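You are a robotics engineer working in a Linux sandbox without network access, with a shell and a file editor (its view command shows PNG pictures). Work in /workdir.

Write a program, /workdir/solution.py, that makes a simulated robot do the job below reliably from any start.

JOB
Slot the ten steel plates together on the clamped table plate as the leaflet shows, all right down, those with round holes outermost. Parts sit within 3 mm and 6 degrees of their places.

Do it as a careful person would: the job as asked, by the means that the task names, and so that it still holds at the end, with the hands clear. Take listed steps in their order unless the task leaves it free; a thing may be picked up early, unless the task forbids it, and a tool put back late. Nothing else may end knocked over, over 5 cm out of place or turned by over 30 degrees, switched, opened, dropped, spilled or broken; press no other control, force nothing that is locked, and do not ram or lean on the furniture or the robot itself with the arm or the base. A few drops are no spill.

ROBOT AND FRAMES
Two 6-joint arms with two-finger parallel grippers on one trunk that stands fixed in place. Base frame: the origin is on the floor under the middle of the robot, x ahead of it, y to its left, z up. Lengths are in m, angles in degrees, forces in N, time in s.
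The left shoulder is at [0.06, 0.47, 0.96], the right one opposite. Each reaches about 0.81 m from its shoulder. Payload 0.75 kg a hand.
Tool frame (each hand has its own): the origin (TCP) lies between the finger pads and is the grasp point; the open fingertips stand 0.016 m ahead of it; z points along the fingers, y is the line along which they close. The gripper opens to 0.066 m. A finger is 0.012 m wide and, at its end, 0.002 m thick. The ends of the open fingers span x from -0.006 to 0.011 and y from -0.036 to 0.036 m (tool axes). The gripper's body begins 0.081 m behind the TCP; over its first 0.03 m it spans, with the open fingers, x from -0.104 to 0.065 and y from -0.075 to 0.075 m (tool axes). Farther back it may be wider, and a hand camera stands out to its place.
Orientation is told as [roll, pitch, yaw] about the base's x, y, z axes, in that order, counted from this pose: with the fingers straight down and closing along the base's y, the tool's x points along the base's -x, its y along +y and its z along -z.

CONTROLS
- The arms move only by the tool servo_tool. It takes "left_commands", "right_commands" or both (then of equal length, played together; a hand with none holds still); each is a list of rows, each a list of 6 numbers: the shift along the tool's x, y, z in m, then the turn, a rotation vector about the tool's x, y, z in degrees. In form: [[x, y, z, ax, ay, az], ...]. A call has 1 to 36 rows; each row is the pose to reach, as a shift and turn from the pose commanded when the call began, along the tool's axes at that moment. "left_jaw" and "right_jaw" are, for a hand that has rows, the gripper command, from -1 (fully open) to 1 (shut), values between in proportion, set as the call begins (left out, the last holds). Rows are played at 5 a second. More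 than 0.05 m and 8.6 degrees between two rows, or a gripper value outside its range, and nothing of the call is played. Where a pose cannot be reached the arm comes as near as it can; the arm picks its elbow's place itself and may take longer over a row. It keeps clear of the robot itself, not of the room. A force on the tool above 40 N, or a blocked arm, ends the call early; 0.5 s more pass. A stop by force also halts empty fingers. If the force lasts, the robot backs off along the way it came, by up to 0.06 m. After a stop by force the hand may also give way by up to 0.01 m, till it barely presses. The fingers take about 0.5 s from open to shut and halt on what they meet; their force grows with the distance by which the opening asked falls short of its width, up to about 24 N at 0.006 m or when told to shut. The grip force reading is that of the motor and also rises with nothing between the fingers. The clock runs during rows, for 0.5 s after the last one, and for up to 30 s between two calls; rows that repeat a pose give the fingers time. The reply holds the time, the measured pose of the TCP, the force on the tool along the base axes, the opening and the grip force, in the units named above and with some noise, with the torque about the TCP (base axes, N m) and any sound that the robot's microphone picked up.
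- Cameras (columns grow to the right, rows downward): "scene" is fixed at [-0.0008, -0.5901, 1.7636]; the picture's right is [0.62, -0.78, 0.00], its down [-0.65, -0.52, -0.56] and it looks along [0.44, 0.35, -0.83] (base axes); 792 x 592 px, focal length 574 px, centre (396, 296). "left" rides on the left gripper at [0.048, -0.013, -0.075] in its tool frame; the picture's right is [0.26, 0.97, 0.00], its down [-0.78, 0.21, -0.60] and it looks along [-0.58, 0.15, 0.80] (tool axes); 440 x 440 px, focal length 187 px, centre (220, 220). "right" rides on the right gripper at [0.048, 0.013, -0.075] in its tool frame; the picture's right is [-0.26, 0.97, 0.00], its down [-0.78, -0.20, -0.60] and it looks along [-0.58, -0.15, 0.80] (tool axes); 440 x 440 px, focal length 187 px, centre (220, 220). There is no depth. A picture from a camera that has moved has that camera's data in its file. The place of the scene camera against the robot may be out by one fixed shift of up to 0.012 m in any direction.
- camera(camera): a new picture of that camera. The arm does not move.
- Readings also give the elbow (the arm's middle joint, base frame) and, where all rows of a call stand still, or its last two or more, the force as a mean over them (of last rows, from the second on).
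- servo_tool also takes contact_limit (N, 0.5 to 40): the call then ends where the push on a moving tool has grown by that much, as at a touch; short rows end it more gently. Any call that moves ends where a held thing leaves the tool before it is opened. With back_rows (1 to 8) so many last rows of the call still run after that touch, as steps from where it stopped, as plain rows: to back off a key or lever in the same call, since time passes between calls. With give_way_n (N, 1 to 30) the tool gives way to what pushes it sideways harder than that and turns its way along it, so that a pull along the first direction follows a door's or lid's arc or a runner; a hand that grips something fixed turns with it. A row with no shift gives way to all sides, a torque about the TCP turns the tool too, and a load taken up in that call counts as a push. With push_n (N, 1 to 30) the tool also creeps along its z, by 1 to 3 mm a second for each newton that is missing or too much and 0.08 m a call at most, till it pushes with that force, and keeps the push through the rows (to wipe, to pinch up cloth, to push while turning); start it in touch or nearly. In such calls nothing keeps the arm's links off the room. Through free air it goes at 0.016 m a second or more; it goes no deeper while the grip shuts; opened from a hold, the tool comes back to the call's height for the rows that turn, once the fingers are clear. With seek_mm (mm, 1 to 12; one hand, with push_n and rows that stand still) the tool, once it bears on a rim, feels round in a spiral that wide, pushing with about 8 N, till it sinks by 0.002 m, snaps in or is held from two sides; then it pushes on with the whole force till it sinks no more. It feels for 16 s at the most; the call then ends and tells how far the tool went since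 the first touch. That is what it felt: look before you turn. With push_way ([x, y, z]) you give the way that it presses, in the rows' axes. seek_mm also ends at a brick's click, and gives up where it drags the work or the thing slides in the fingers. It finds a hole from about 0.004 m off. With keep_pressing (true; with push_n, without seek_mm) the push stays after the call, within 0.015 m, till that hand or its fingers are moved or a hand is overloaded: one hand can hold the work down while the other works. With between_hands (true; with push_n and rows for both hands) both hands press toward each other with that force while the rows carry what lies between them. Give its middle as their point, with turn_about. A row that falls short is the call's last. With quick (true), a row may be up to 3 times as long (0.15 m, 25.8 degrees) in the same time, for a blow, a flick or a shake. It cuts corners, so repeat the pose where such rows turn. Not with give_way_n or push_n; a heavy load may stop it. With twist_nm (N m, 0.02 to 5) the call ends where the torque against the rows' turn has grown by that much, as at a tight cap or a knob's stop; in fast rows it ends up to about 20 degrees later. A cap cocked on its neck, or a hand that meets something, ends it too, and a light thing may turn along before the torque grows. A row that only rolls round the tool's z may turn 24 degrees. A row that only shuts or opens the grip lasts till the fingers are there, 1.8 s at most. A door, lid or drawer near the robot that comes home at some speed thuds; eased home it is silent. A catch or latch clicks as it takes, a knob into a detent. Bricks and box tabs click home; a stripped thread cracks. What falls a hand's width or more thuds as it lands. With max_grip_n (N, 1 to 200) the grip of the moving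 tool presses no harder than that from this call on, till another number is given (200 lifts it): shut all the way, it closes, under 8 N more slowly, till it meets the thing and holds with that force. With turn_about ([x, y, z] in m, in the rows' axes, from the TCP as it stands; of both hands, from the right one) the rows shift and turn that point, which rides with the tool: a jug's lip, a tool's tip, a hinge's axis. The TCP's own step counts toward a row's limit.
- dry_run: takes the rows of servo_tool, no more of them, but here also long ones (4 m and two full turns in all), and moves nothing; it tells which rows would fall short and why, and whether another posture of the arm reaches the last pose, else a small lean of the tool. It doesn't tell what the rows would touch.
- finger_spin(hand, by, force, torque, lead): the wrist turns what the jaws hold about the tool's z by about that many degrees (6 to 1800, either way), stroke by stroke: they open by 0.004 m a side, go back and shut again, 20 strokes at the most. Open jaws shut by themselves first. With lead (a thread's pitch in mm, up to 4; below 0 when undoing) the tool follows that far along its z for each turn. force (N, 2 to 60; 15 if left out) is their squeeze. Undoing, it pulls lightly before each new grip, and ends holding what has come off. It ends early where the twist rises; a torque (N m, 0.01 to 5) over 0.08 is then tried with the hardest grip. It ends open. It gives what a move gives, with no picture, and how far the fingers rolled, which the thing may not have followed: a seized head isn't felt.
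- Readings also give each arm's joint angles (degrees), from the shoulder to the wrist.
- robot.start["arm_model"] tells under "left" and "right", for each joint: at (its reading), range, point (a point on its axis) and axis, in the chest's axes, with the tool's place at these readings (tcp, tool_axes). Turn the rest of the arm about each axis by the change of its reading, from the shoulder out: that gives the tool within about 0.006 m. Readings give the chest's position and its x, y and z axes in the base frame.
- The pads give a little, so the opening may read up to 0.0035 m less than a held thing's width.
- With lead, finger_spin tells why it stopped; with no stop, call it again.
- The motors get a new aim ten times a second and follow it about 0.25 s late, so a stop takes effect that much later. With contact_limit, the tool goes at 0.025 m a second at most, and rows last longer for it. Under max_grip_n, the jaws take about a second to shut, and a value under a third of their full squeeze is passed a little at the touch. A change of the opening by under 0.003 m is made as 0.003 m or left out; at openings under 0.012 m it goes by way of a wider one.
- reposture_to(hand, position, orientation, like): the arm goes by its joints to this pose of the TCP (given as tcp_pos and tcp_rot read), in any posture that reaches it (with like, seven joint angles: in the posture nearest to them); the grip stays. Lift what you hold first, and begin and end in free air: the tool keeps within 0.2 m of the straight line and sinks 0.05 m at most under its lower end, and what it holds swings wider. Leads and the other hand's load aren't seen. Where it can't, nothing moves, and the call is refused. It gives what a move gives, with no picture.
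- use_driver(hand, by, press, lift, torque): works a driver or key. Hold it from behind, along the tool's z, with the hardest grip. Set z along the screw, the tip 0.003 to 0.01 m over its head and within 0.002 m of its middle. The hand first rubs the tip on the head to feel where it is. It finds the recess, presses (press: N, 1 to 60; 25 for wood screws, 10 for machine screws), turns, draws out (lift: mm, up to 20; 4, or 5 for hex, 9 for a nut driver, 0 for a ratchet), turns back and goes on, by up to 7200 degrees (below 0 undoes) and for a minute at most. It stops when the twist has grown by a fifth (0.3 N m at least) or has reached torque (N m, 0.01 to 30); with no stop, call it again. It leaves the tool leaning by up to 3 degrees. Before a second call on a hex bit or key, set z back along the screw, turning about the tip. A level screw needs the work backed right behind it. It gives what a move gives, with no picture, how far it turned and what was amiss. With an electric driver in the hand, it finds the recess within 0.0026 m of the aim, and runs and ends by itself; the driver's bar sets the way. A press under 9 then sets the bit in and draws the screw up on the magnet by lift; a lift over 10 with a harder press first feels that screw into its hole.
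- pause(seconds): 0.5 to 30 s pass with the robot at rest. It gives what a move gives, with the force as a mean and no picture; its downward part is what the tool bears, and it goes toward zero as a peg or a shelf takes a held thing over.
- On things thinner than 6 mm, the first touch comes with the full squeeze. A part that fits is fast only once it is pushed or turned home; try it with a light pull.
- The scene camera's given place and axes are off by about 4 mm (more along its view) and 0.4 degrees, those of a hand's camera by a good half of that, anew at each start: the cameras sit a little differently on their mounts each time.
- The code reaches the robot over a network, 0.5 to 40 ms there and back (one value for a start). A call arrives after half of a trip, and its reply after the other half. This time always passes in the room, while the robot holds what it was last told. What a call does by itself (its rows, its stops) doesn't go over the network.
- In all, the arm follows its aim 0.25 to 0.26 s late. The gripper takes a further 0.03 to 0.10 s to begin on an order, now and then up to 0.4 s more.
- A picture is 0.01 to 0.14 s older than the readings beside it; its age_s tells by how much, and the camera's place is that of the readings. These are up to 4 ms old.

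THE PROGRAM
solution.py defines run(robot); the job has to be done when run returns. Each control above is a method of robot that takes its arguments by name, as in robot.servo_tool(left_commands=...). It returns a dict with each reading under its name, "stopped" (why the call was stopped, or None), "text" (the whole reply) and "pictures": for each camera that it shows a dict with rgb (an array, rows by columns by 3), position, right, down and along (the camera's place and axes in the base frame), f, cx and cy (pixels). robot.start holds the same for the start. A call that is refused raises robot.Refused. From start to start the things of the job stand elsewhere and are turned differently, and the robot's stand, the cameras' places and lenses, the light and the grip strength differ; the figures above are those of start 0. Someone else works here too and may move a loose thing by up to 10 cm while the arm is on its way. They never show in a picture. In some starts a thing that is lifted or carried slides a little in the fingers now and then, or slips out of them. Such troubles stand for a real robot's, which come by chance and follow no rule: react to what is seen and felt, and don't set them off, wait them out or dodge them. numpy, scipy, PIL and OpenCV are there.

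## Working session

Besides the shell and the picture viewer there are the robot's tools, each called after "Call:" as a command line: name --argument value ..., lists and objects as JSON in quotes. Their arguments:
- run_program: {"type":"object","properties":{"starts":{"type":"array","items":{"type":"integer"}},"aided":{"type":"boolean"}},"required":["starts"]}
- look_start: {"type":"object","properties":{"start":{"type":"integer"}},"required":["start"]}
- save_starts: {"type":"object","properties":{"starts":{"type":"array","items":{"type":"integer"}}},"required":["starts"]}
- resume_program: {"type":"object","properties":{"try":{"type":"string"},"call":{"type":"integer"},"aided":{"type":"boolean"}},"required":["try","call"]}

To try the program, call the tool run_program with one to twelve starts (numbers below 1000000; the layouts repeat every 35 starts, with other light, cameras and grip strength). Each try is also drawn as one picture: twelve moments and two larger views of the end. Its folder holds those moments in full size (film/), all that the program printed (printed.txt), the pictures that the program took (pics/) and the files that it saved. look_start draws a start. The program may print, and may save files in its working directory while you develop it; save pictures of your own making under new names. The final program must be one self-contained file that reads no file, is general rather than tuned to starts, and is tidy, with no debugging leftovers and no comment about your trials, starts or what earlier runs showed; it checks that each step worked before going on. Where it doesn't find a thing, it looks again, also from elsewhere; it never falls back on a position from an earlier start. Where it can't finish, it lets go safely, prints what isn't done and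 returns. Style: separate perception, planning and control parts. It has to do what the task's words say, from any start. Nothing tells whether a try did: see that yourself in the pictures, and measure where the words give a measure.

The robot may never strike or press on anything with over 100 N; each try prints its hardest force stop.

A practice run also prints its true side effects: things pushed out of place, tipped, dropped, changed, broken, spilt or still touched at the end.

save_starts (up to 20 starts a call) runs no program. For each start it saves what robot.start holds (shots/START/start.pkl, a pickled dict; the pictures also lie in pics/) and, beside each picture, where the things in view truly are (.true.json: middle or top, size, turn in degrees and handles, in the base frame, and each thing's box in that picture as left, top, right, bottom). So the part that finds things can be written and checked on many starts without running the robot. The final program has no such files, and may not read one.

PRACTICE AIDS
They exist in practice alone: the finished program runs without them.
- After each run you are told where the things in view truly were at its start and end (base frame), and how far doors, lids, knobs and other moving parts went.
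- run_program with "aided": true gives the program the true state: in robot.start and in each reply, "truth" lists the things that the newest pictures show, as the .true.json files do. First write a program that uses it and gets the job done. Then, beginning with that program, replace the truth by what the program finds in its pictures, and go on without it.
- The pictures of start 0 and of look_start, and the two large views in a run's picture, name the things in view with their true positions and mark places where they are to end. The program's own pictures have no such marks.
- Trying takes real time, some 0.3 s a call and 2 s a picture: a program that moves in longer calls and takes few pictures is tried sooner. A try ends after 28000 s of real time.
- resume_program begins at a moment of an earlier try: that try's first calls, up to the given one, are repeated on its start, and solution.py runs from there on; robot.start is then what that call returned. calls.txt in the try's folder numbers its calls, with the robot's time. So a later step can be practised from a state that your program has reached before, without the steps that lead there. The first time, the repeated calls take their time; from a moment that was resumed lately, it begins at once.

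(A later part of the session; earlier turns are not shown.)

```bash
cd /workdir && cat src/f_job.py
```

```text
# ======================================================================================
# Control: a hand at work on a plate, with the other hand's camera looking on
# ======================================================================================
class Hand:
    CARRY, PLAY = 0.085, 0.016
    PERCH, MOST_SLIDE = 14, 0.009

    def __init__(self, arm, sight):
        self.arm, self.sight = arm, sight
        self.helper = None
        self.plate, self.origin, self.span = None, None, THICK
        self.pads = np.eye(4)
        self.watching = False

    # ---- seeing -----------------------------------------------------------------------
    @property
    def place(self):
        return self.arm.tool @ self.plate.local

    @property
    def grip(self):
        return inverse(self.plate.local)

    @property
    def holding(self):
        return bool(self.plate) and self.filled

    @property
    def filled(self):
        """Whether the fingers stand as far apart as the plate's faces, or the edges of a fallen one."""
        return self.span / 2 < self.arm.width < self.span + 0.002

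    def watch(self, seat):
        self.arm.swing(watch_pose(self.arm, seat, self.helper.arm.tool, self.helper.plate))
        self.watching = True

    def overlook(self):
        self.arm.swing(overlook_pose(self.arm, self.sight.table.world))
        self.watching = True

    def rest(self):
        if np.linalg.norm(difference(self.arm.tool, rest_pose(self.arm))[:3]) > 0.04:
            try:
                self.arm.swing(rest_pose(self.arm))
            except Trouble:
                self.arm.move(shift(y=0.03 * self.arm.side, z=0.04) @ self.arm.tool)
                self.arm.swing(rest_pose(self.arm))
        if self.arm.width < OPEN - 0.005:
            self.arm.set_jaw(OPEN)
        self.watching = False

    @property
    def eyes(self):
        return [self.arm] + [self.helper.arm] * self.helper.watching

    def pinched(self, local):
        """A plate's place in the hand, midway between the pads and flat against them."""
        if self.span == HEIGHT:
            return self.pads @ shift(y=-apply(local, MIDDLE)[1]) @ local
        pad = apply(inverse(local), PAD) * (1, 0, 1)
        swing = Rotation.align_vectors([(0, np.sign(local[1, 1]), 0)], [local[:3, 1]])[0].as_matrix()
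        return pose(apply(self.pads, PAD), swing @ local[:3, :3]) @ pose(-pad)

    def see_held(self):
        """Measure how the plate lies in the fingers; it may have slid."""
        plate, before = self.plate, self.pinched(self.plate.local)
        pad, results = apply(inverse(before), PAD), []
        for mm, degrees in (((2, 1.2, 2), (0.7, 1.5, 0.6)), ((8, 1.2, 6), (0.7, 10, 0.6)), ((5, 2, 5), (6, 5, 2))):
            plate.local = before
            seen = self.sight.look(self.eyes, plate, about(pad, spread(mm, degrees)))
            results.append((seen - 0.03 * len(results), plate.local))
            if seen > CLEARLY_SEEN:
                break
        seen, plate.local = max(results, key=lambda result: result[0])
        if seen < FAINTLY_SEEN:
            plate.local = before
            raise Trouble('the plate is not seen in the %s hand' % self.arm.hand)

    def slide_since(self, before):
        """How far the plate has slid down in the fingers from this place in them, as their own camera shows it."""
        plate, pad = self.plate, apply(inverse(before), PAD)
        guesses = [before @ pose(pad) @ turn('y', -np.sign(pad[0]) * droop) @ pose(-pad) @ shift(z=-slide)
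                   for slide, droop in ((0, 0), (0.012, 6), (0.012, 28))]
        self.sight.glance(self.arm, plate, about(pad, spread((2, 0.2, 3), (0.4, 3, 0.4))), guesses)
        slide, plate.local = apply(self.grip, PAD)[2] - pad[2], before
        return slide

    def see_standing(self, plate, mm, degrees, guesses=None):
        return self.sight.look(self.eyes, plate, spread(mm, degrees), guesses)

    def see_leaning(self, plate, upright):
        """Find a long plate that stands in this place or leans from it."""
        foot = shift(0, THICK / 2, -TAB_DEPTH)
        guesses = [upright @ foot @ turn('x', -tilt) @ inverse(foot) for tilt in (0, 7, 14, -8)]
        if self.see_standing(plate, (1.5, 1.5, 2.5), (2.5, 1.5, 1), guesses) < SEEN:
            raise Trouble('a long plate got away from the fingers')

    # ---- moving a held plate ----------------------------------------------------------
    def loads(self, support=0.0):
        """The plate's weight, less what it rests on bears."""
        return [((support - self.plate.shape.weight) * UP, apply(self.plate.local, MIDDLE))]

    def bring(self, *places, support=0.0, touching=False, **options):
        self.arm.move(*[place @ self.grip for place in places], loads=self.loads(support),
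                      free=not (support or touching), **options)

    def braced(self, place_at):
        """The place_at(tilt) that the arm reaches with its shoulder at rest."""
        return place_at(braced_tilt(self.arm, lambda tilt: place_at(tilt) @ self.grip))

    def steer(self, place_at, speed=0.02, **options):
        """Move a long plate with the shoulder at rest, since it cannot lift it this far out. The tilt gives way."""
        self.bring(self.braced(place_at), speed=speed, resting=[SHOULDER], **options)

    def descend(self, place_at, tilt, bend):
        """Bring a long plate down at this tilt, or at the one that the reach or the weak shoulder calls for."""
        tilt = least_tilt(self.arm, lambda tilt: place_at(tilt) @ self.grip, tilt, bend)
        if self.arm.bends(place_at(tilt) @ self.grip)[0] > self.arm.angles[SHOULDER]:
            self.bring(place_at(tilt), speed=0.04)
        else:
            self.steer(place_at, 0.04)

    def offsets(self, place):
        """How far the plate's lower corners are from where they would be in this place: along, across, up."""
        corners = [(x, 0, 0) for x in (-0.075, 0.075)]
        return apply(inverse(place) @ self.place, corners) - corners

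    def carry(self, place, tilt=0, bend=BENT):
        """Lift the plate out and carry it over the others to above this place."""
        arm, start, table = self.arm, self.place, self.sight.table.world
        if self.plate.length == LONG and start[2, 3] > table[2, 3] + 0.11:
            return self.descend(tilting(arm, shift(z=self.CARRY) @ place), tilt, bend)
        rubbing = self.plate.length == SHORT and self.sight.over_table(start) and not arm.can_raise(self.loads(-3))
        strong = self.plate.length == SHORT or arm.can_raise(self.loads())
        top = table[2, 3] + self.CARRY if strong else self.origin[2, 3] + HEIGHT + TAB_DEPTH + 0.014

        def raised(spot, height):
            return shift(z=height - spot[2, 3]) @ spot

        for height, speed in ((min(start[2, 3] + 0.032, top), 0.04), (top, 0.1)):
            if strong and not rubbing:
                self.bring(in_reach(arm, raised(start, height), self.grip), speed=speed, touching=height < top)
            else:
                self.steer(tilting(arm, raised(start, height), rubbing * HEIGHT / 2), 0.04, touching=True)
            if self.span == THICK and np.linalg.norm(difference(self.origin, start)[:3]) < 0.012:
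                self.check_lift(start)
        if strong:
            self.bring(in_reach(arm, raised(place, top), self.grip, tilt, bend), speed=0.12)
        else:
            for spot in (between(start, place, 0.5), place):
                self.steer(tilting(arm, raised(spot, top)), 0.12, touching=True)

    def check_lift(self, start):
        """A plate that sticks, or has slid to the fingertips, is not carried off but let go where it stood."""
        plate, slide = self.plate, self.slide_since(self.plate.local)
        stuck = plate.length == LONG and self.place[2, 3] < start[2, 3] + 0.015
        if stuck or slide > self.MOST_SLIDE:
            self.bring(shift(z=0.6 * slide) @ start, speed=0.03, support=plate.shape.weight)
            self.let_go()
            plate.local = self.origin
            self.withdraw(plate)
            raise Trouble('a plate sticks in its slots' if stuck else 'a plate slid in the %s hand' % self.arm.hand)

    def show(self, seat):
        if not self.helper.watching:
            self.helper.watch(seat)
        self.see_held()
        self.pads = shift(0, apply(self.plate.local, apply(self.grip, PAD) * (1, 0, 1))[1], 0)

    # ---- taking and letting go --------------------------------------------------------
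    def reach_for(self, plate, grip, pivot):
        """Bring the open fingers down astride a plate, so that they can tilt it about the pivot's height."""
        arm, grip = self.arm, grip @ inverse(self.pads)
        bend = WELL_BENT if plate.parked else STRETCHED if plate.fallen else BENT
        self.span = HEIGHT if plate.fallen else THICK

        def above(height):
            level = HEIGHT if height and not plate.fallen else pivot
            return in_reach(arm, shift(z=height) @ righted(plate.world, level), grip, 0, bend, level) @ grip

        if np.linalg.norm(difference(arm.tool, above(0.09))[3:]) > 45 * DEG:
            arm.swing(above(0.11))
        arm.move(above(0.09), above(0.04), speed=0.15, jaw=self.span + self.PLAY)
        for height in (0.02, 0.0):
            if self.sight.look([arm], plate, spread(1.0, 0.5), steady=True) < SEEN:
                raise Trouble('the plate is not where it was')
            arm.move(above(height), speed=0.04, free=not plate.fallen)
        for _ in range(5):
            if abs(arm.tool[2, 3] - above(0)[2, 3]) > 0.003 and not plate.fallen:
                arm.nudge(above(0))

    def close_on(self, plate):
        self.arm.set_jaw(0)
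        if not self.filled:
            self.arm.set_jaw(self.span + self.PLAY)
            raise Trouble('the %s hand did not get hold of the plate' % self.arm.hand)
        self.sight.update_hands()
        plate.attach(self.sight.hands[self.arm])
        plate.local = self.pinched(plate.local)
        self.plate = plate

    def take(self, plate, grip):
        self.reach_for(plate, grip, (plate.parked or plate.fallen) * HEIGHT / 2)
        self.origin = plate.world
        self.close_on(plate)
        if self.helper.plate is plate:
            self.take_over()
        self.sight.glance(self.arm, plate, about(apply(self.grip, PAD), spread((0.3, 1.5, 0.3), (0.5, 0.2, 0.5))))

    def let_go(self):
        self.sight.update_hands()
        self.plate.attach(None)
        self.plate = None
        self.arm.set_jaw(FORK - THICK + self.span)
        self.arm.loads = []

    def rise(self, place, height, **options):
        """Raise the empty hand, tilting it about a plate's place if the reach calls for it."""
        grip = inverse(place) @ self.arm.tool
        self.arm.move(in_reach(self.arm, shift(z=height) @ place, grip, 0, STRETCHED) @ grip, **options)

    def withdraw(self, plate):
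        self.rise(plate.world, 0.04, speed=0.04, jaw=self.span + self.PLAY - 0.003)

    def leave(self, place):
        self.helper.rest()
        self.rise(place, 0.05)

    def retreat(self):
        """Draw the empty hand up out of whatever it is in, and back."""
        tool = self.arm.tool
        height = self.sight.table.world[2, 3] + 0.14 - tool[2, 3] if self.sight.table else 0
        if height > 0:
            heading = np.arctan2(tool[1, 1], tool[0, 1]) / DEG + 90
            self.rise(pose(tool[:3, 3]) @ turn('z', heading), height, speed=0.04)
        self.rest()

    def put_back(self):
        """Put the plate where it was taken from, or, failing that, on whatever is under it."""
        plate = self.plate
        try:
            self.helper.rest()
            if self.span == HEIGHT:
                return self.lay_back()
            self.carry(self.origin)
            if plate.parked:
                self.show(self.origin)
                return self.park(self.origin)
            self.lower_into_rack()
        except Trouble:
            if self.plate:
                down = shift(z=min(self.sight.table.world[2, 3] - self.place[2, 3], 0))
                with suppress(Trouble):
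                    self.arm.send([down @ self.arm.command], contact_limit=18)
        if self.plate:
            self.let_go()
            self.withdraw(plate)

    def lower_into_rack(self):
        for _ in range(3):
            hover = in_reach(self.arm, shift(z=0.018) @ self.origin, self.grip)
            self.bring(hover, speed=0.04)
            self.see_held()
            self.align(hover, (0.003, 0.0008, 0.003))
            self.bring(in_reach(self.arm, self.origin, self.grip), speed=0.02, support=self.plate.shape.weight)
            if self.offsets(self.origin)[:, 2].max() < 0.005:
                return

    # ---- fallen plates ----------------------------------------------------------------
    def grip_on_edges(self, plate, offset, leans):
        sight, spot = self.sight, plate.world @ shift(offset, 0, HEIGHT / 2)
        gap = difference(sight.table.world, spot)[2] - THICK / 2 if sight.over_table(spot, HEIGHT / 2) else 1
        return edge_grip(self.arm, plate.upright, offset, leans, gap, sight.besides(plate))

    def lifting_grip(self, plate, place):
        """The grip, if any, at a fallen plate's middle for holding it up in this place."""
        if plate.world[2, 1] * side_to(self.arm, place) < 0:
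            plate.local = plate.local @ turn('z', 180)
        return self.grip_on_edges(plate, -0.009 * way_to(self.helper.arm, place) * (plate.length == LONG), (-1, 12))

    def haul_plan(self, plate):
        """The grip and the route for dragging a plate that lies on the table plate, if there are both."""
        arm, sight, table = self.arm, self.sight, self.sight.table.world
        grip = self.grip_on_edges(plate, near_end(arm, table, plate), (12, 19, 26))
        places = sight.in_the_way(plate) and haul_route(arm, table, plate, sight.besides(plate))
        return (grip, places) if places and grip is not None else None

    def haul(self, plate, grip, places):
        """Take a fallen plate by its near end, raise that end and drag the plate through these places."""
        end = np.sign(grip[0, 3]) * plate.length / 2
        self.take(plate, grip)
        starts = [heeled(between(self.origin, places[0], share), end, 8) for share in (0, 0.2, 0.4, 0.6)]
        start = [place for place in starts if self.arm.reaches(place @ self.grip, STRETCHED)][:1]
        try:
            raised = [heeled(place, end, 8) for place in places]
            self.bring(*start, *raised, speed=0.04, support=plate.shape.weight / 2)
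            self.bring(heeled(places[-1], end, 3 * (plate.length == LONG)), speed=0.03, support=plate.shape.weight)
        finally:
            self.let_go()
            self.withdraw(plate)

    def pick_up(self, plate, grip):
        """Take a fallen plate by its edges, draw it in until the shoulder can lift it, and raise it."""
        self.take(plate, grip)
        self.carry(self.origin)
        for place in [drawn_in(self.arm, self.place, degrees) for degrees in range(0, 41, 10)]:
            if not self.arm.can_raise(self.loads(-0.5)):
                self.bring(place, resting=[SHOULDER], touching=True)
        self.bring(aloft(self.arm, self.origin), speed=0.12)

    def turn_over(self, place):
        """Raise a plate that is held by its edges, wheel it round to lie as in this place, and bring it over that."""
        self.bring(aloft(self.arm, self.place), speed=0.12)
        self.arm.wheel(aloft(self.arm, place) @ self.grip)
        self.bring(in_reach(self.arm, shift(z=0.07) @ place, self.grip), speed=0.12)

    def offer(self, place):
        """Hold the plate upright in this place, as the other hand's camera shows it."""
        self.helper.rest()
        self.sight.glance(self.arm, self.plate, about(MIDDLE, spread((2, 3, 1), (4, 2, 6))))
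        self.turn_over(place)
        self.bring(place)
        self.helper.watch(place)
        for mm, degrees in ((8, 4), (3, 1.5)):
            if self.sight.look([self.helper.arm], self.plate, about(MIDDLE, spread(mm, degrees))) < SEEN:
                raise Trouble('the plate is not seen in the %s hand' % self.arm.hand)
            self.bring(place, speed=0.04)
        self.sight.look([self.helper.arm], self.plate, about(MIDDLE, spread(1.5, 0.7)))
        self.helper.rest()

    def take_over(self):
        """Take up the weight of the plate that both hands hold, and draw the other hand away."""
        giver = self.helper.arm
        self.origin, self.helper.plate = self.plate.seat, None
        try:
            self.bring(self.place, touching=True)
        finally:
            giver.move(giver.tool, loads=[], free=False, jaw=OPEN)
            giver.move(giver.tool @ shift(z=-0.07))
            self.helper.rest()

    def lay_back(self):
        plate = self.plate
        if not plate.fallen:
            self.turn_over(self.origin)
        self.bring(*[in_reach(self.arm, shift(z=height) @ self.origin, self.grip) for height in (0.07, 0.02)])
        self.bring(in_reach(self.arm, self.origin, self.grip), speed=0.03, support=plate.shape.weight)
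        self.let_go()
        self.withdraw(plate)

    # ---- long plates ------------------------------------------------------------------
    def set_down(self, spot, across, bend):
        """Stand a long plate on the low edges of its tabs, tilted toward the robot."""
        self.descend(lambda tilt: perched(spot, tilt, 0, 0.016), self.PERCH, bend)
        self.see_held()
        self.steer(lambda tilt: perched(spot, tilt, across, 0.006))
        self.creep(spot, across, 0.006)
        self.steer(lambda tilt: perched(spot, tilt, across, 0), support=self.plate.shape.weight)

    def tabs_in(self, seat):
        edges = tab_edges(self.place, seat)
        return edges[:, 2].max() < -0.0018 and np.abs(edges[:, 1]).max() < 0.004

    def creep(self, seat, across, height=None):
        """Edge the tabs' low edges to this far across their slots: at a height, or sliding on what bears them."""
        for _ in range(8):
            edges = tab_edges(self.place, seat)
            level = height or edges[:, 2].mean() - 0.0001
            miss = edges - TAB_EDGES * (1, 0, 0) - (0, across, level)
            if (np.abs(miss) < (0.0006, 0.0006, 0.003)).all() or edges[:, 2].max() < -0.003:
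                return
            self.arm.nudge(self.braced(lambda tilt: perched(seat, tilt, across, level)) @ self.grip)

    def drag_in(self, seat):
        """Draw the tabs across their slots until both have dropped in."""
        for attempt in range(8):
            edges = tab_edges(self.place, seat)
            if edges[:, 1].max() > 0.0027 or abs(edges[:, 0].mean()) > 0.0013 or attempt % 3 == 2:
                self.creep(seat, 0.0)
            self.creep(seat, 0.0026)
            across = np.clip(tab_edges(self.place, seat)[:, 1].mean(), 0.001, 0.003)
            self.steer(lambda tilt: perched(seat, tilt, across, -0.0035), support=self.plate.shape.weight + 1)
            self.see_held()
            if self.tabs_in(seat):
                return
        raise Trouble('the tabs of a long plate did not go into their slots')

    def fork(self, tips, lean, speed=0.015):
        """Move the open fingers astride a long plate. Shoulder and elbow rest, as they are too coarse for this."""
        tools = [fork_pose(self.arm, tip, lean, self.pads) for tip in tips]
        self.arm.move(*tools, speed=speed, free=False, resting=[SHOULDER, ELBOW])

    def stand_up(self, plate, offset, lean, loose=False):
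        """Push a leaning plate upright with the open fingers: it sinks into its slots or, if loose, stands free."""
        across = 0.002 + 0.001 * loose if tilt_of(plate.world) > 0 else 0.006
        for _ in range(5):
            upright = standing(plate.world, plate.seat) if loose else plate.seat
            self.fork([fork_tip(upright, offset, lean, across, 0.015)], lean)
            self.see_leaning(plate, upright)
            if abs(tilt_of(plate.world)) < 2.7:
                break
            across -= 0.0005 * tilt_of(plate.world)

    def shift_grip(self, old, new, lean):
        """Stand a long plate free on its tabs, pass the open fingers along it and take it again near its end."""
        plate = self.plate
        self.let_go()
        self.stand_up(plate, old, lean, loose=True)
        self.arm.set_jaw(THICK + self.PLAY)
        upright = standing(plate.world, plate.seat)
        way = np.linspace((old, 0.005, 0.015), (new, 0.008, 0.021), 5)
        self.fork([fork_tip(upright, offset, lean, across, depth) for offset, across, depth in way], lean, 0.03)
        self.see_leaning(plate, upright)
        self.close_on(plate)

    def slide_home(self, seat):
        """Line a long plate up with its seat, clear of the clamps, and slide it along on its tabs."""
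        self.see_held()
        for along in tab_edges(self.place, seat)[:, 0].mean() * np.array([1, 0.7, 0.4, 0.07]):
            spot = seat @ shift(along)
            self.steer(lambda tilt: perched(spot, tilt, 0.001, 0), support=self.plate.shape.weight)
            edges = tab_edges(self.place, spot)
            if abs(edges[:, 0].mean()) > 0.012:
                raise Trouble('a long plate does not slide')
            if edges[:, 1].min() < -0.002:
                self.creep(spot, 0.001)
        self.see_held()

    # ---- short plates -----------------------------------------------------------------
    def align(self, place, tolerance):
        for _ in range(5):
            self.bring(place, speed=0.025)
            if (np.abs(self.offsets(place)) < tolerance).all():
                break

    def pass_level(self, place, level, tolerance):
        """Lower the plate past a level at which edges meet, gently enough to leave the grip as it is."""
        for _ in range(5):
            above = shift(z=level + 0.013) @ place
            if self.place[2, 3] < above[2, 3] and not self.arm.can_raise(self.loads(-3)):
                self.steer(tilting(self.arm, above, HEIGHT / 2), 0.04, touching=True)
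            else:
                self.bring(above, speed=0.04, touching=True)
            self.see_held()
            self.align(shift(z=level + 0.005) @ place, tolerance)
            self.bring(shift(z=level - 0.005) @ place, speed=0.015, support=0.5)
            self.see_held()
            if self.offsets(place)[:, 2].max() > level - 0.002:
                self.bring(shift(z=level - 0.007) @ place, speed=0.015, support=self.plate.shape.weight)
                self.see_held()
            if self.offsets(place)[:, 2].max() < level - 0.002:
                return
        raise Trouble('a short plate did not go down')

    def release_height(self, place):
        others = self.sight.besides(self.plate)
        return next(height for height in np.arange(0, 0.05, 0.002)
                    if clearance(gripper_skin(shift(z=height) @ place @ self.grip, FORK), others) > 0.003)

    def park(self, station):
        """Hang a short plate across the long ones, between their slots."""
        place = in_reach(self.arm, station, self.grip, 0, WELL_BENT, HEIGHT / 2)
        self.pass_level(place, HEIGHT / 2, (0.0008, 0.003, 0.003))
        self.bring(shift(z=self.release_height(place)) @ place, speed=0.02, support=self.plate.shape.weight / 2)
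        plate, aside = self.plate, apply(inverse(station) @ self.place, MIDDLE)[1]
        self.let_go()
        plate.local, plate.parked = station @ shift(0, aside, 0), True
        self.withdraw(plate)
        self.see_standing(plate, (1, 3, 2), (0.5, 1, 1.5))

    def slot_in(self, seat):
        """Lower a short plate into the long ones' slots, as far as the fingers have room."""
        for level in (HEIGHT, HEIGHT / 2):
            self.pass_level(seat, level, (0.0008, 0.0008, 0.003))
        self.bring(shift(z=self.release_height(seat)) @ seat, speed=0.02, support=self.plate.shape.weight / 2)

    def push_down(self, plate, grip):
        """Take a short plate that sticks in its slots by the very edge and push it home."""
        self.take(plate, shift(z=2 * GRIP_DEPTH) @ grip)
        self.bring(plate.seat, speed=0.02, support=plate.shape.weight + 8)
        self.let_go()
```

```bash
cd /workdir && cat src/g_main.py
```

```text
# ======================================================================================
# The job, step by step
# ======================================================================================
class Job:
    SHORT_GRIP, SHORT_LEANS = 0.046, (42, 37, 32, 26, 22)
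    MID_GRIP, FAR_GRIP, END_GRIP, LONG_LEANS = 0.02, 0.03, 0.105, (32, 26, 38)
    MOST_TILT = 24

    def __init__(self, robot):
        arms = [Arm(robot, 'left'), Arm(robot, 'right')]
        self.sight = Sight(robot, arms)
        self.hands = left, right = [Hand(arm, self.sight) for arm in arms]
        left.helper, right.helper = right, left
        self.done, self.upset = self.sight.slotted, []

    def do(self):
        self.find_table()
        self.find_plates()
        for seat, length, holed in seats_in_order(self.sight.table.world):
            self.fill(seat, length, holed)
        self.check()

    # ---- finding things ---------------------------------------------------------------
    def find_table(self):
        sight = self.sight
        for hand in self.hands:
            hand.arm.swing(aside_pose(hand.arm))
        sight.find_table(sight.scene_view())
        self.rest()
        sight.update_hands()
        if not (sight.table or sight.find_table(sight.scene_view())
                or any(sight.find_table(sight.hand_view(hand.arm), 3) for hand in self.hands)):
            raise Trouble('the table plate is not found')

    def find_plates(self):
        sight, survey = self.sight, Survey(self.sight, self.upset)
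        self.rest()
        for looks in [FIRST_LOOKS] + FURTHER_LOOKS:
            for hand in self.hands:
                for tool in survey_poses(hand.arm, sight.table.world, looks):
                    hand.arm.swing(tool)
                    survey.add_view(hand.arm)
                hand.rest()
            if self.upset and not survey.complete():
                survey.add_fallen()
            if survey.complete():
                break
        for plate in sight.loose:
            plate.parked = plate.length == SHORT and sight.over_table(plate.world) and not plate.fallen

    def overlook(self, *sought):
        for hand in self.hands:
            hand.overlook()
        return self.sight.look([hand.arm for hand in self.hands], *sought)

    def next_plate(self, length, holed):
        """The plate of this kind that is waiting halfway, or lies in the way, or else the one standing farthest out.

        The plain plates go in first, so when a holed one is due, all that are left have holes.
        """
        def rank(plate):
            waiting = plate.parked or self.sight.in_the_way(plate)
            return plate.likely, waiting, not plate.fallen, plate.holed, np.hypot(*plate.world[:2, 3])

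        for looked in (False, True):
            loose = [plate for plate in self.sight.loose if plate.length == length and (holed or not plate.holed)]
            if loose:
                plate = max(loose, key=rank)
                plate.set_holed(holed)
                return plate
            if not looked:
                self.find_plates()
        raise Trouble('the next plate is not found')

    def nearest_hand(self, place):
        return min(self.hands, key=lambda hand: np.linalg.norm(hand.arm.kinematics.shoulder - place[:3, 3]))

    def taker(self, plate, seat):
        """The hand that is to take a plate by its top edge. A fallen plate is held up for it by the other hand."""
        if plate.fallen:
            plate.seat, place = seat, offer_place(self.sight.table.world, seat)
            hand, grip = self.fetch_nearer(plate, place)
            hand.pick_up(plate, grip)
            self.persist(hand, hand.offer, place)
            return hand.helper
        hand = self.nearest_hand(plate.world)
        hand.helper.rest()
        return hand

    def fetch_nearer(self, plate, place):
        """The hand and the grip for a fallen plate's middle. If there is none, the plate is dragged nearer first."""
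        for _ in range(3):
            self.rest()
            nearest = self.nearest_hand(plate.upright)
            grip = nearest.lifting_grip(plate, place)
            if grip is not None:
                return nearest, grip
            hauler = next((hand for hand in (nearest, nearest.helper) if hand.haul_plan(plate)), None)
            if not hauler:
                break
            before = plate.world
            hauler.haul(plate, *hauler.haul_plan(plate))
            guesses = [between(plate.world, before, share) for share in (0, 0.33, 0.67, 1)]
            if self.overlook(plate, about(MIDDLE, spread((6, 3, 6), (6, 2, 1.5))), guesses) < SEEN:
                raise Trouble('a fallen plate is not where it was dragged to')
        raise Trouble('a fallen plate is hemmed in or out of reach')

    # ---- trying again -----------------------------------------------------------------
    def rest(self):
        for hand in self.hands:
            hand.rest()

    @staticmethod
    def persist(hand, step, *arguments):
        """Do a step with a held plate, again if it fails with the plate still in the hand."""
        for tries_left in (2, 1, 0):
            try:
                return step(*arguments)
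            except Trouble as trouble:
                if not (tries_left and hand.holding):
                    raise
                print('Once more, since', trouble)

    def clear_hands(self):
        """Let go of everything, where it can stand, and draw both hands back."""
        for hand in self.hands:
            with suppress(Trouble):
                if hand.holding:
                    hand.put_back()
                elif hand.plate:
                    hand.let_go()
        for hand in sorted(self.hands, key=lambda hand: not hand.watching):
            with suppress(Trouble):
                hand.retreat()

    def fill(self, seat, length, holed):
        for tries_left in (5, 4, 3, 2, 1, 0):
            plate = self.next_plate(length, holed)
            plate.face(seat)
            source = plate.world
            try:
                return self.place_long(plate, seat) if length == LONG else self.place_short(plate, seat)
            except Trouble as trouble:
                if not tries_left:
                    raise
                print('Looking again, since', trouble)
                self.take_stock(plate, source, seat)
                if any(other.seat is seat for other in self.done):
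                    return

    def take_stock(self, plate, source, seat):
        """After a failed step, see where the plate has got to, and set right what leans."""
        self.clear_hands()
        self.overlook()
        places, station = [source, seat, plate.world], station_on(self.sight.table.world)
        if plate.length == SHORT:
            places += [station, self.sight.hanging_place(station)]
        if plate not in self.done:
            if self.sight.finds_in(plate, seat):
                self.done.append(plate)
            else:
                self.search_for(plate, places, seat)
                self.overlook()
        with suppress(Trouble):
            self.straighten(self.hands[0])
        self.clear_hands()

    def search_for(self, lost, places, seat):
        self.sight.plates.remove(lost)
        self.upset = [Plate(place, lost.length, lost.holed) for place in places]
        self.find_plates()
        for plate in self.sight.loose:
            plate.face(seat)
            plate.seat = seat
            if plate.down:
                plate.set_holed(lost.holed)
                self.done.append(plate)

    # ---- long plates ------------------------------------------------------------------
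    def place_long(self, plate, seat):
        """Stand the plate tilted on the table plate, draw its tabs into their slots and push it upright."""
        hand = self.taker(plate, seat)
        way = way_to(hand.arm, seat)
        lean, tilt = choose_grip(hand.arm, plate.world, way * self.MID_GRIP, self.LONG_LEANS)
        far = not hand.arm.reaches(perched(seat, self.MOST_TILT, 0, 0.016) @ grip_pose(way * self.MID_GRIP, lean))
        offset = way * (self.FAR_GRIP if far or hand.helper.plate else self.MID_GRIP)
        spot = seat @ shift(far * way * (TABLE_SIZE[1] / 2 - TAB_AT - TAB_WIDTH / 2 - 0.003))
        hand.take(plate, grip_pose(offset, lean, tilt))
        self.persist(hand, hand.carry, spot, hand.PERCH)
        self.persist(hand, hand.show, seat)
        self.persist(hand, hand.set_down, spot, *((0.006, STRETCHED) if far else (0.0005, BENT)))
        plate.seat = seat
        if far:
            hand.see_held()
            hand.shift_grip(offset, way * self.END_GRIP, lean)
            offset = way * self.END_GRIP
            self.persist(hand, hand.slide_home, seat)
        for tries_left in (2, 1, 0):
            self.persist(hand, hand.drag_in, seat)
            hand.let_go()
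            hand.stand_up(plate, offset, lean)
            if plate.down:
                break
            if not tries_left:
                raise Trouble('a long plate does not sink into its slots')
            hand.close_on(plate)
            hand.see_held()
        self.done.append(plate)
        hand.withdraw(plate)
        self.straighten(hand)
        hand.leave(seat)

    def straighten(self, hand):
        """Set upright any long plate that leans in its slots, where it would bar the short ones."""
        for _ in range(5):
            self.sight.look(hand.eyes)
            for plate in self.sight.unbraced:
                self.sight.examine(plate)
            plate = next((plate for plate in self.sight.unbraced if abs(tilt_of(plate.world)) > 3.5), None)
            if not plate:
                return
            offset, lean = way_to(hand.arm, plate.seat) * np.array([self.END_GRIP, self.LONG_LEANS[0]])
            hand.reach_for(plate, grip_pose(offset, lean, depth=-0.002), HEIGHT)
            hand.arm.set_jaw(FORK)
            hand.stand_up(plate, offset, lean)
            hand.withdraw(plate)

    # ---- short plates -----------------------------------------------------------------
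    def short_grip(self, hand, place):
        offset = way_to(hand.arm, place) * self.SHORT_GRIP
        return grip_pose(offset, *choose_grip(hand.arm, place, offset, self.SHORT_LEANS))

    def place_short(self, plate, seat):
        """Slot the plate in. If its seat is on the other hand's side, it is left halfway for that hand."""
        hand = self.nearest_hand(seat)
        fetcher = hand if plate.parked else self.taker(plate, seat)
        if fetcher is not hand:
            station = station_on(self.sight.table.world)
            fetcher.take(plate, self.short_grip(fetcher, plate.world))
            self.persist(fetcher, fetcher.carry, station, 0, WELL_BENT)
            self.persist(fetcher, fetcher.show, station)
            self.persist(fetcher, fetcher.park, station)
            fetcher.leave(station)
        if plate.parked:
            hand.helper.rest()
        hand.take(plate, self.short_grip(hand, plate.world))
        self.persist(hand, hand.carry, seat)
        self.persist(hand, hand.show, seat)
        self.persist(hand, hand.slot_in, seat)
        hand.let_go()
        plate.seat, plate.parked = seat, False
        self.done.append(plate)
        self.settle(hand, plate)
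        hand.leave(seat)

    def settle(self, hand, plate):
        """See that a short plate has dropped right down, and push it if it has not."""
        for tries_left in (2, 1, 0):
            plate.local = plate.seat
            hand.withdraw(plate)
            hand.see_standing(plate, (1, 1, 6), (0.7, 1, 0.5))
            if plate.down:
                plate.local = plate.seat
                return
            if tries_left:
                hand.push_down(plate, self.short_grip(hand, plate.seat))

    # ---- the end ----------------------------------------------------------------------
    def check(self):
        """Look the finished grid over from both sides, and push down what stands proud."""
        sight = self.sight
        for _ in range(3):
            self.overlook()
            self.rest()
            for plate in self.done:
                if plate.length == SHORT:
                    sight.examine(plate)
            proud = [plate for plate in self.done if not plate.down]
            for plate in proud:
                hand = self.nearest_hand(plate.seat)
                hand.push_down(plate, self.short_grip(hand, plate.seat))
                plate.local = plate.seat
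                hand.withdraw(plate)
                hand.leave(plate.seat)
                hand.rest()
            if not proud:
                return

    def report(self):
        missing = len(LONG_SEATS) + len(SHORT_SEATS) - len(self.done)
        proud = sum(not plate.down for plate in self.done)
        if missing or proud:
            print('Not done: %d plates are not slotted in, and %d are not right down.' % (missing, proud))
        else:
            print('All ten plates are slotted in and right down.')


def run(robot):
    job = Job(robot)
    try:
        job.do()
    except Trouble as trouble:
        print('Giving up, since', trouble)
        job.clear_hands()
    job.report()
```

```bash
cd /workdir && cat src/d_sight.py
```

```text
# ======================================================================================
# Perception: finding the parts, and keeping track of them and of the hands
# ======================================================================================
FAINTLY_SEEN, SEEN, CLEARLY_SEEN = 0.30, 0.36, 0.48


class Plate(Frame):
    def __init__(self, local, length, holed=False):
        super().__init__(local, shape=PLATE_SHAPES[length, holed])
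        self.length, self.holed = length, holed
        self.seat, self.parked, self.likely = None, False, True

    def set_holed(self, holed):
        self.holed, self.shape = holed, PLATE_SHAPES[self.length, holed]

    def attach(self, parent):
        world = self.world
        self.parent, self.local = parent, inverse(parent.world) @ world if parent else world

    def face(self, place):
        """Of the plate's two like frames, take the one that is turned least from this place."""
        if self.world[:3, 0] @ place[:3, 0] < 0:
            self.local = self.local @ turn('z', 180)

    @property
    def corners(self):
        return [(x, 0, 0) for x in (-self.length / 2, self.length / 2)]

    @property
    def fallen(self):
        return abs(tilt_of(self.world)) > 45

    @property
    def upright(self):
        """The plate's place, were it stood up about its middle."""
        return righted(self.world, HEIGHT / 2)

    @property
    def down(self):
        """Whether both ends of the plate are right down in its seat."""
        offsets = apply(inverse(self.seat) @ self.world, self.corners) - self.corners
        return np.abs(offsets[:, :2]).max() < 0.0035 and offsets[:, 2].max() < 0.0025

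    def overlaps(self, other):
        along, across, _ = np.abs(apply(inverse(other.world) @ self.world, [(0, 0, HEIGHT)])[0])
        return self.fallen == other.fallen and across < 0.015 and along < (self.length + other.length) / 2 - 0.01

    def abreast(self, other):
        """Whether two plates stand side by side, as in one rack."""
        along, _, up = np.abs(apply(inverse(other.world) @ self.world, self.corners)).T
        return np.abs(along - other.length / 2).max() < 0.012 and up.max() < 0.005

    def matches(self, other):
        return self.length == other.length and np.linalg.norm(self.world[:2, 3] - other.world[:2, 3]) < 0.008


def support(views, parts, solids):
    """How well the views show the parts' edges, from 0 to 1."""
    values = np.concatenate([[]] + [Outline(view, part, solids).support() for view in views for part in parts])
    return values.sum() / (len(values) + 5)


def evidence(views, plate, solids):
    """How much speaks for a plate's being in its place, less what speaks against it."""
    return sum((Outline(view, plate, solids).support() - 0.25).sum() for view in views)


def sweep(view, image, centre, span, cell, step, response):
    """Draw an image onto a level plane, turned step by step, and list the peaks of a response: (value, pose)."""
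    camera, size = view.frame.world, int(span / cell)
    lens = np.array([[view.focal, 0, view.centre[0]], [0, view.focal, view.centre[1]], [0, 0, 1]])
    pixels = np.dstack([*np.meshgrid(*map(np.arange, view.size)), np.ones_like(image)])
    rays = pixels @ (camera[:3, :3] @ np.linalg.inv(lens)).T
    usable = (view.hidden == 0) & (rays[..., 2] < -0.35 * np.linalg.norm(rays, axis=2))
    layers, peaks = np.dstack([image, usable]).astype(np.float32), []
    for yaw in np.arange(0, 180, step):
        plane = pose(centre) @ turn('z', yaw) @ shift(-span / 2, -span / 2)
        warp = lens @ (inverse(camera) @ plane)[:3, [0, 1, 3]] * (cell, cell, 1)
        level = cv2.warpPerspective(layers, warp, (size, size), flags=cv2.WARP_INVERSE_MAP | cv2.INTER_LINEAR)
        values = response(level[..., 0], level[..., 1] > 0.99)
        tops = np.argwhere((values == cv2.dilate(values, np.ones((9, 31)))) & (values > 0.1))
        tops = tops[np.argsort(-values[tuple(tops.T)])[:20]]
        peaks += [(values[row, column], plane @ shift(column * cell, row * cell)) for row, column in tops]
    return peaks


def best_distinct(peaks, alike, count):
    distinct = []
    for _, thing in sorted(peaks, key=lambda peak: -peak[0]):
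        if len(distinct) < count and not any(alike(thing, other) for other in distinct):
            distinct.append(thing)
    return distinct


def box_mean(image, cell, width, height):
    return cv2.blur(image.astype(np.float32), (int(width / cell) | 1, int(height / cell) | 1))


def table_candidates(view):
    """Places at which yellow spots lie like the table plate's clamps."""
    cell = 0.004

    def response(yellow, usable):
        spots = np.maximum(box_mean(yellow, cell, 0.02, 0.02) - box_mean(yellow, cell, 0.05, 0.05), 0)
        spots = cv2.dilate(view.saturate(spots / 3) * (box_mean(usable, cell, 0.05, 0.05) > 0.99), np.ones((3, 3)))
        clamps = np.sort([np.roll(spots, (-round(y / cell), -round(x / cell)), (0, 1)) for x, y in CLAMPS], axis=0)
        return clamps[:3].mean(0) - 2 * np.maximum(box_mean(yellow, cell, 0.14, 0.14), 0)

    yellow = view.image[..., :2].mean(2) - view.image[..., 2]
    peaks = [peak for level in np.arange(0.6, 0.95, 0.04)
             for peak in sweep(view, yellow, (0.55, 0, level), 1.1, cell, 3, response)]
    return best_distinct(peaks, lambda a, b: np.linalg.norm(difference(a, b) * (1, 1, 1, 0, 0, 0.1)) < 0.06, 6)


def plate_candidates(view, level):
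    """Plates whose top edges would be the thin warm or bright lines in a view."""
    cell, found = 0.002, []
    ahead = view.frame.world[:3, 3] + 0.15 * view.frame.world[:3, 2]
    image = 2 * view.image[..., 0] - view.image[..., 2]
    for length in (LONG, SHORT):
        def response(warmth, usable):
            ridge = np.maximum(warmth - np.maximum(np.roll(warmth, 3, 0), np.roll(warmth, -3, 0)), 0)
            inner = cv2.erode(usable.astype(np.uint8), np.ones((7, 1)))
            ridge = cv2.dilate(view.saturate(ridge / 4) * inner, np.ones((2, 1)))
            end, reach = box_mean(ridge, cell, 0.024, cell), int((length / 2 + 0.018) / cell)
            return box_mean(ridge, cell, length, cell) - 0.4 * (np.roll(end, reach, 1) + np.roll(end, -reach, 1))

        peaks = sweep(view, image, (*ahead[:2], level + HEIGHT), 0.8, cell, 1.5, response)
        plates = [(value, Plate(place @ shift(z=-HEIGHT), length)) for value, place in peaks if value > 0.3]
        found += best_distinct(plates, Plate.overlaps, 9)
    return found


class Sight:
    """What is known of the table plate, the plates and the hands, kept up to date from pictures."""

    def __init__(self, robot, arms):
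        self.robot = robot
        self.hands = {arm: Frame(arm.reading) for arm in arms}
        self.cameras = {arm: Frame(inverse(arm.reading) @ camera_pose(robot.start['pictures'][arm.hand]), hand)
                        for arm, hand in self.hands.items()}
        self.table, self.plates, self.slotted, self.views = None, [], [], []

    @property
    def parts(self):
        return [self.table] + self.plates

    @property
    def loose(self):
        return [plate for plate in self.plates if plate not in self.slotted]

    @property
    def unbraced(self):
        """The long plates that can lean in their slots, since no short one holds them yet."""
        return self.slotted if all(plate.length == LONG for plate in self.slotted) else []

    def besides(self, plate):
        return [other for other in self.plates if other is not plate]

    def over_table(self, place, margin=0.0):
        return (np.abs(difference(self.table.world, place)[:2]) < np.array(TABLE_SIZE[:2]) / 2 + margin).all()

    def in_the_way(self, plate):
        return plate.fallen and self.over_table(plate.upright, HEIGHT / 2)

    def update_hands(self):
        for arm, hand in self.hands.items():
            tool, covariance = arm.believed()
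            hand.expect(tool, covariance + spread(1.5, 0.6))

    def hand_view(self, arm):
        view = View(self.robot.camera(camera=arm.hand)['pictures'][arm.hand], self.cameras[arm])
        for other, hand in self.hands.items():
            for piece in fingers(other.width) + ([] if other is arm else GRIPPER_BODY):
                view.hide(apply(hand.world, piece), 6 if other is arm else 4)
        return view

    def scene_view(self):
        picture = self.robot.camera(camera='scene')['pictures']['scene']
        return View(picture, Frame(camera_pose(picture)))

    def find_table(self, view, tilt=0.3):
        """Look for the table plate in a view whose camera may be tilted by so many degrees."""
        found = [(0, None)]
        for place in table_candidates(view):
            table = Frame(place, shape=TABLE_SHAPE)
            table.expect(place, spread((15, 15, 25), (tilt, tilt, 2.5)))
            Fit([view], [table], [table], [table]).search()
            found.append((support([view], [table], [table]), table))
        seen, table = max(found, key=lambda entry: entry[0])
        if seen > 0.45:
            yaw = (np.arctan2(table.local[1, 0], table.local[0, 0]) / DEG + 90) % 180 - 90
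            self.table = Frame(pose(table.local[:3, 3]) @ turn('z', yaw), shape=TABLE_SHAPE)
        return self.table

    def register(self, view, hand, parts):
        """Find a hand's true pose from the parts at rest in its picture. A pose far off needs better evidence."""
        expected, covariance = hand.expected, hand.covariance
        Fit([view], parts, [hand], self.parts).search()
        near, seen = hand.local, support([view], parts, self.parts)
        if seen < CLEARLY_SEEN:
            hand.expect(expected, covariance * 6)
            Fit([view], parts, [hand], self.parts).search()
            if support([view], parts, self.parts) > max(seen + 0.06, CLEARLY_SEEN - 0.04):
                return True
            hand.expect(expected, covariance)
        hand.local = near if seen > FAINTLY_SEEN else expected
        return seen > FAINTLY_SEEN

    def locate(self, plate, covariance, guesses=None):
        """Fit a plate to the last pictures, starting from each guess. A later guess has to do clearly better."""
        found = []
        for guess in guesses or [plate.local]:
            plate.expect(guess, covariance)
            Fit(self.views, [plate], [plate], self.parts).search()
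            found.append((evidence(self.views, plate, self.parts) - 2 * bool(found), guess, plate.local))
        _, plate.expected, plate.local = max(found, key=lambda entry: entry[0])

    def glance(self, arm, plate, covariance, guesses=None):
        """Find a held plate from its own hand's camera alone."""
        self.update_hands()
        self.views = [self.hand_view(arm)]
        self.locate(plate, covariance, guesses)

    def look(self, arms, plate=None, covariance=None, guesses=None, steady=False):
        """Place these hands' cameras against the parts at rest, and find one plate. Returns how well it shows."""
        self.update_hands()
        resting = [part for part in self.parts if steady or part is not plate]
        views = {arm: self.hand_view(arm) for arm in arms}
        arms = [arm for arm in arms if self.register(views[arm], self.hands[arm], resting)]
        self.views, free = [views[arm] for arm in arms], [self.hands[arm] for arm in arms]
        if not arms:
            return 0
        for other in self.unbraced:
            if other is not plate and support(self.views, [other], self.parts) < SEEN:
                self.examine(other)
        if plate:
            self.locate(plate, covariance, guesses)
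        fit = Fit(self.views, self.parts, free + [plate] * bool(plate), self.parts)
        fit.refine((2, 1.5, 1.5))
        for k, arm in enumerate(arms):
            doubt = max(CLEARLY_SEEN - support([self.views[k]], self.parts, self.parts), 0) * 10
            own = fit.covariance[6 * k:6 * k + 6, 6 * k:6 * k + 6]
            arm.error.add(arm.reading, arm.load, free[k].local, own + spread(2 * doubt, 0.7 * doubt))
        return min(support([view], [plate] if plate else resting, self.parts) for view in self.views)

    def examine(self, plate):
        """Find in the last pictures whether a slotted plate sits well, leans (long) or stands proud (short)."""
        def score(state):
            plate.local = plate.seat @ state
            return evidence(self.views, plate, self.parts)

        if plate.length == LONG:
            faults = [turn('x', way * lean) for way in (-1, 1) for lean in np.arange(6.5, 13, 1.5)]
        else:
            faults = [shift(z=height) @ turn('y', slant) for height in np.arange(0.002, 0.0201, 0.002)
                      for slant in np.array([-1, -0.5, 0, 0.5, 1]) * height / 0.075 / DEG]
            faults = [fault for fault in faults if apply(fault, [(-0.085, 0, 0), (0.085, 0, 0)])[:, 2].max() > 0.003]
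        states, top = [np.eye(4)] + faults, (0, 0, HEIGHT)
        so_far = min(states, key=lambda state: np.linalg.norm(apply(plate.seat @ state, top) - apply(plate.world, top)))
        best = max(states, key=score)
        score(best if score(best) > score(so_far) + 3 else so_far)

    def hanging_place(self, station):
        """Where along the long plates the last pictures speak most for a short one that hangs as at this station."""
        plates = [Plate(station @ shift(y=y), SHORT) for y in np.arange(-LONG / 2, LONG / 2, 0.002)]
        return max(plates, key=lambda plate: evidence(self.views, plate, self.slotted + [plate])).world

    def finds_in(self, plate, seat):
        """Whether the last pictures show a plate in this seat."""
        plate.local = plate.seat = seat
        self.examine(plate)
        usual = support(self.views, [self.table] + self.slotted, self.parts)
        return support(self.views, [plate], self.parts) > max(0.8 * usual, SEEN)


class Survey:
    """Finds the loose plates anew, from several pictures of the hands' cameras.

    The places where plates were last seen are tried as well, and so are those where an upset one may have got to.
    """
    COUNTS = {LONG: len(LONG_SEATS), SHORT: len(SHORT_SEATS)}

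    def __init__(self, sight, upset):
        self.sight, self.upset = sight, upset
        self.hints = [plate for plate in sight.loose + upset if plate.likely]
        self.views, self.guesses = [], []
        sight.plates = list(sight.slotted)

    def add_view(self, arm):
        sight = self.sight
        if not sight.look([arm]):
            return
        view, hand = sight.views[0], Frame(sight.hands[arm].local)
        hand.expected, hand.covariance = sight.hands[arm].expected, sight.hands[arm].covariance
        view.frame = Frame(sight.cameras[arm].local, hand)
        self.views.append(view)
        levels = [plate.world[2, 3] for plate in sight.loose
                  if plate.likely and not plate.fallen and not sight.over_table(plate.world)]
        candidates = plate_candidates(view, np.median(levels or sight.table.world[2, 3] - TAB_DEPTH))
        for plate in candidates + [Plate(hint.world, hint.length) for hint in self.hints]:
            if not any(map(plate.overlaps, sight.slotted)) and not any(map(plate.matches, sight.loose)):
                plate.expect(plate.local, spread((7, 3, 3), (0.7, 0.3, 1.0)))
                Fit([view], [plate], [plate], self.solids(plate)).search()
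                self.guesses.append(plate)
        view.maps.clear()
        self.update()

    def add_fallen(self):
        """Try whether an upset plate has toppled: onto what it stood on, onto the others' tops or off to the bench."""
        landings = [(TAB_DEPTH, 0), (HEIGHT, 0), (-2 * TAB_DEPTH, 0.04)]
        for upset, (level, slide), way in product(self.upset, landings, (-90, 90)):
            place = upset.upright
            place[2, 3] = self.sight.table.world[2, 3] + level
            plate = Plate(place @ turn('x', way) @ shift(z=slide), upset.length, upset.holed)
            plate.expect(plate.local, about(MIDDLE, spread((10, 6, 18), (5, 4, 1.5))))
            views = sorted(self.views, key=lambda view: len(Outline(view, plate, self.solids(plate))))[-3:]
            Fit(views, [plate], [plate], self.solids(plate)).search()
            self.guesses.append(plate)
        for view in self.views:
            view.maps.clear()
        self.update()

    def update(self):
        sight = self.sight
        for _ in range(2):
            self.choose()
            Fit(self.views, sight.parts, [view.frame.parent for view in self.views] + sight.loose, sight.parts).refine()

    def solids(self, plate):
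        return [plate] + [other for other in self.sight.plates if not plate.overlaps(other)]

    def refit(self, plate):
        """Fit a guess to all pictures; it may be off by a slot, or lean. Returns its evidence and support."""
        def score(place):
            plate.local = place
            return evidence(self.views, plate, self.solids(plate))

        def seen(place):
            plate.local = place
            return support(self.views, [plate], self.solids(plate))

        def fitted(place, degrees):
            plate.expect(place, about((0, 0, HEIGHT), spread(5, degrees)))
            Fit(self.views, [plate], [plate], self.solids(plate)).refine((3, 2, 1.5))
            return plate.local

        if plate.fallen:
            return score(fitted(plate.local, 2)), seen(plate.local)
        yaw = np.arctan2(plate.local[1, 0], plate.local[0, 0]) / DEG
        upright = pose(apply(plate.local, (0, 0, HEIGHT))) @ turn('z', yaw) @ shift(z=-HEIGHT)
        best = fitted(max((upright @ shift(count * PITCH) for count in (0, -1, 1)), key=score), (0.7, 0.2, 1))
        if any(map(plate.overlaps, self.upset)) and 0.25 < seen(best) < 0.55:
            leans = [best @ shift(z=HEIGHT) @ turn('x', lean) @ shift(z=-HEIGHT) for lean in (-9, -5, 5, 9)]
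            leaning = fitted(max(leans, key=score), (3, 2, 2))
            if seen(leaning) > seen(best) + 0.08:
                best = leaning
        return score(best), seen(best)

    def choose(self):
        """Keep as many guesses as there are plates: those that all pictures bear out best, stray ones last."""
        fits = {plate: self.refit(plate) for plate in self.guesses}
        self.guesses = [plate for plate, (value, _) in fits.items() if value > 0]
        by_chance = np.clip(0.35 - 0.005 * len(self.views), 0.28, 0.33)
        ranked = [(value, plate) for plate, (value, seen) in fits.items()
                  if value > (90 if plate.fallen else 10) and seen > by_chance + 0.1 * plate.fallen]
        found = best_distinct(ranked, Plate.overlaps, len(ranked))
        for plate in found:
            plate.likely = plate.fallen or sum(map(plate.abreast, found)) > 1 or any(map(plate.overlaps, self.hints))
        strays = [plate for plate in found if not plate.likely and fits[plate][1] > SEEN]
        chosen = self.sight.slotted + [plate for plate in found if plate.likely] + strays
        self.sight.plates = [plate for length, count in self.COUNTS.items()
                             for plate in [plate for plate in chosen if plate.length == length][:count]]

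    def holes(self, plate):
        """How well the pictures show round holes in a plate."""
        plate.set_holed(True)
        seen = []
        for view in self.views:
            eye = apply(inverse(plate.world), view.frame.world[:3, 3])
            if abs(eye[1]) > 0.3 * np.linalg.norm(eye):
                outline = Outline(view, plate, self.sight.parts, 1.5)
                seen += list(outline.support()[plate.shape.loop[outline.index] > 0])
        return sum(seen) / (len(seen) + 10)

    def complete(self):
        """Whether all plates are found in two pictures each, and the holed ones clearly told from the rest."""
        sight, clear = self.sight, True
        for length, count in self.COUNTS.items():
            plates = [plate for plate in sight.plates if plate.length == length]
            holes = [self.holes(plate) if plate in sight.loose else float(plate.holed) for plate in plates]
            plain, holed = sorted([0] * 3 + holes)[-3:-1]
            for plate, seen in zip(plates, holes):
                plate.set_holed(seen >= max(holed, 0.22))
            clear &= len(plates) == count and holed > max(1.4 * plain, 0.22)
        sightings = [sum(support([view], [plate], sight.parts) > SEEN for view in self.views) for plate in sight.loose]
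        return clear and min(sightings, default=2) >= 2 and all(plate.likely for plate in sight.loose)
```

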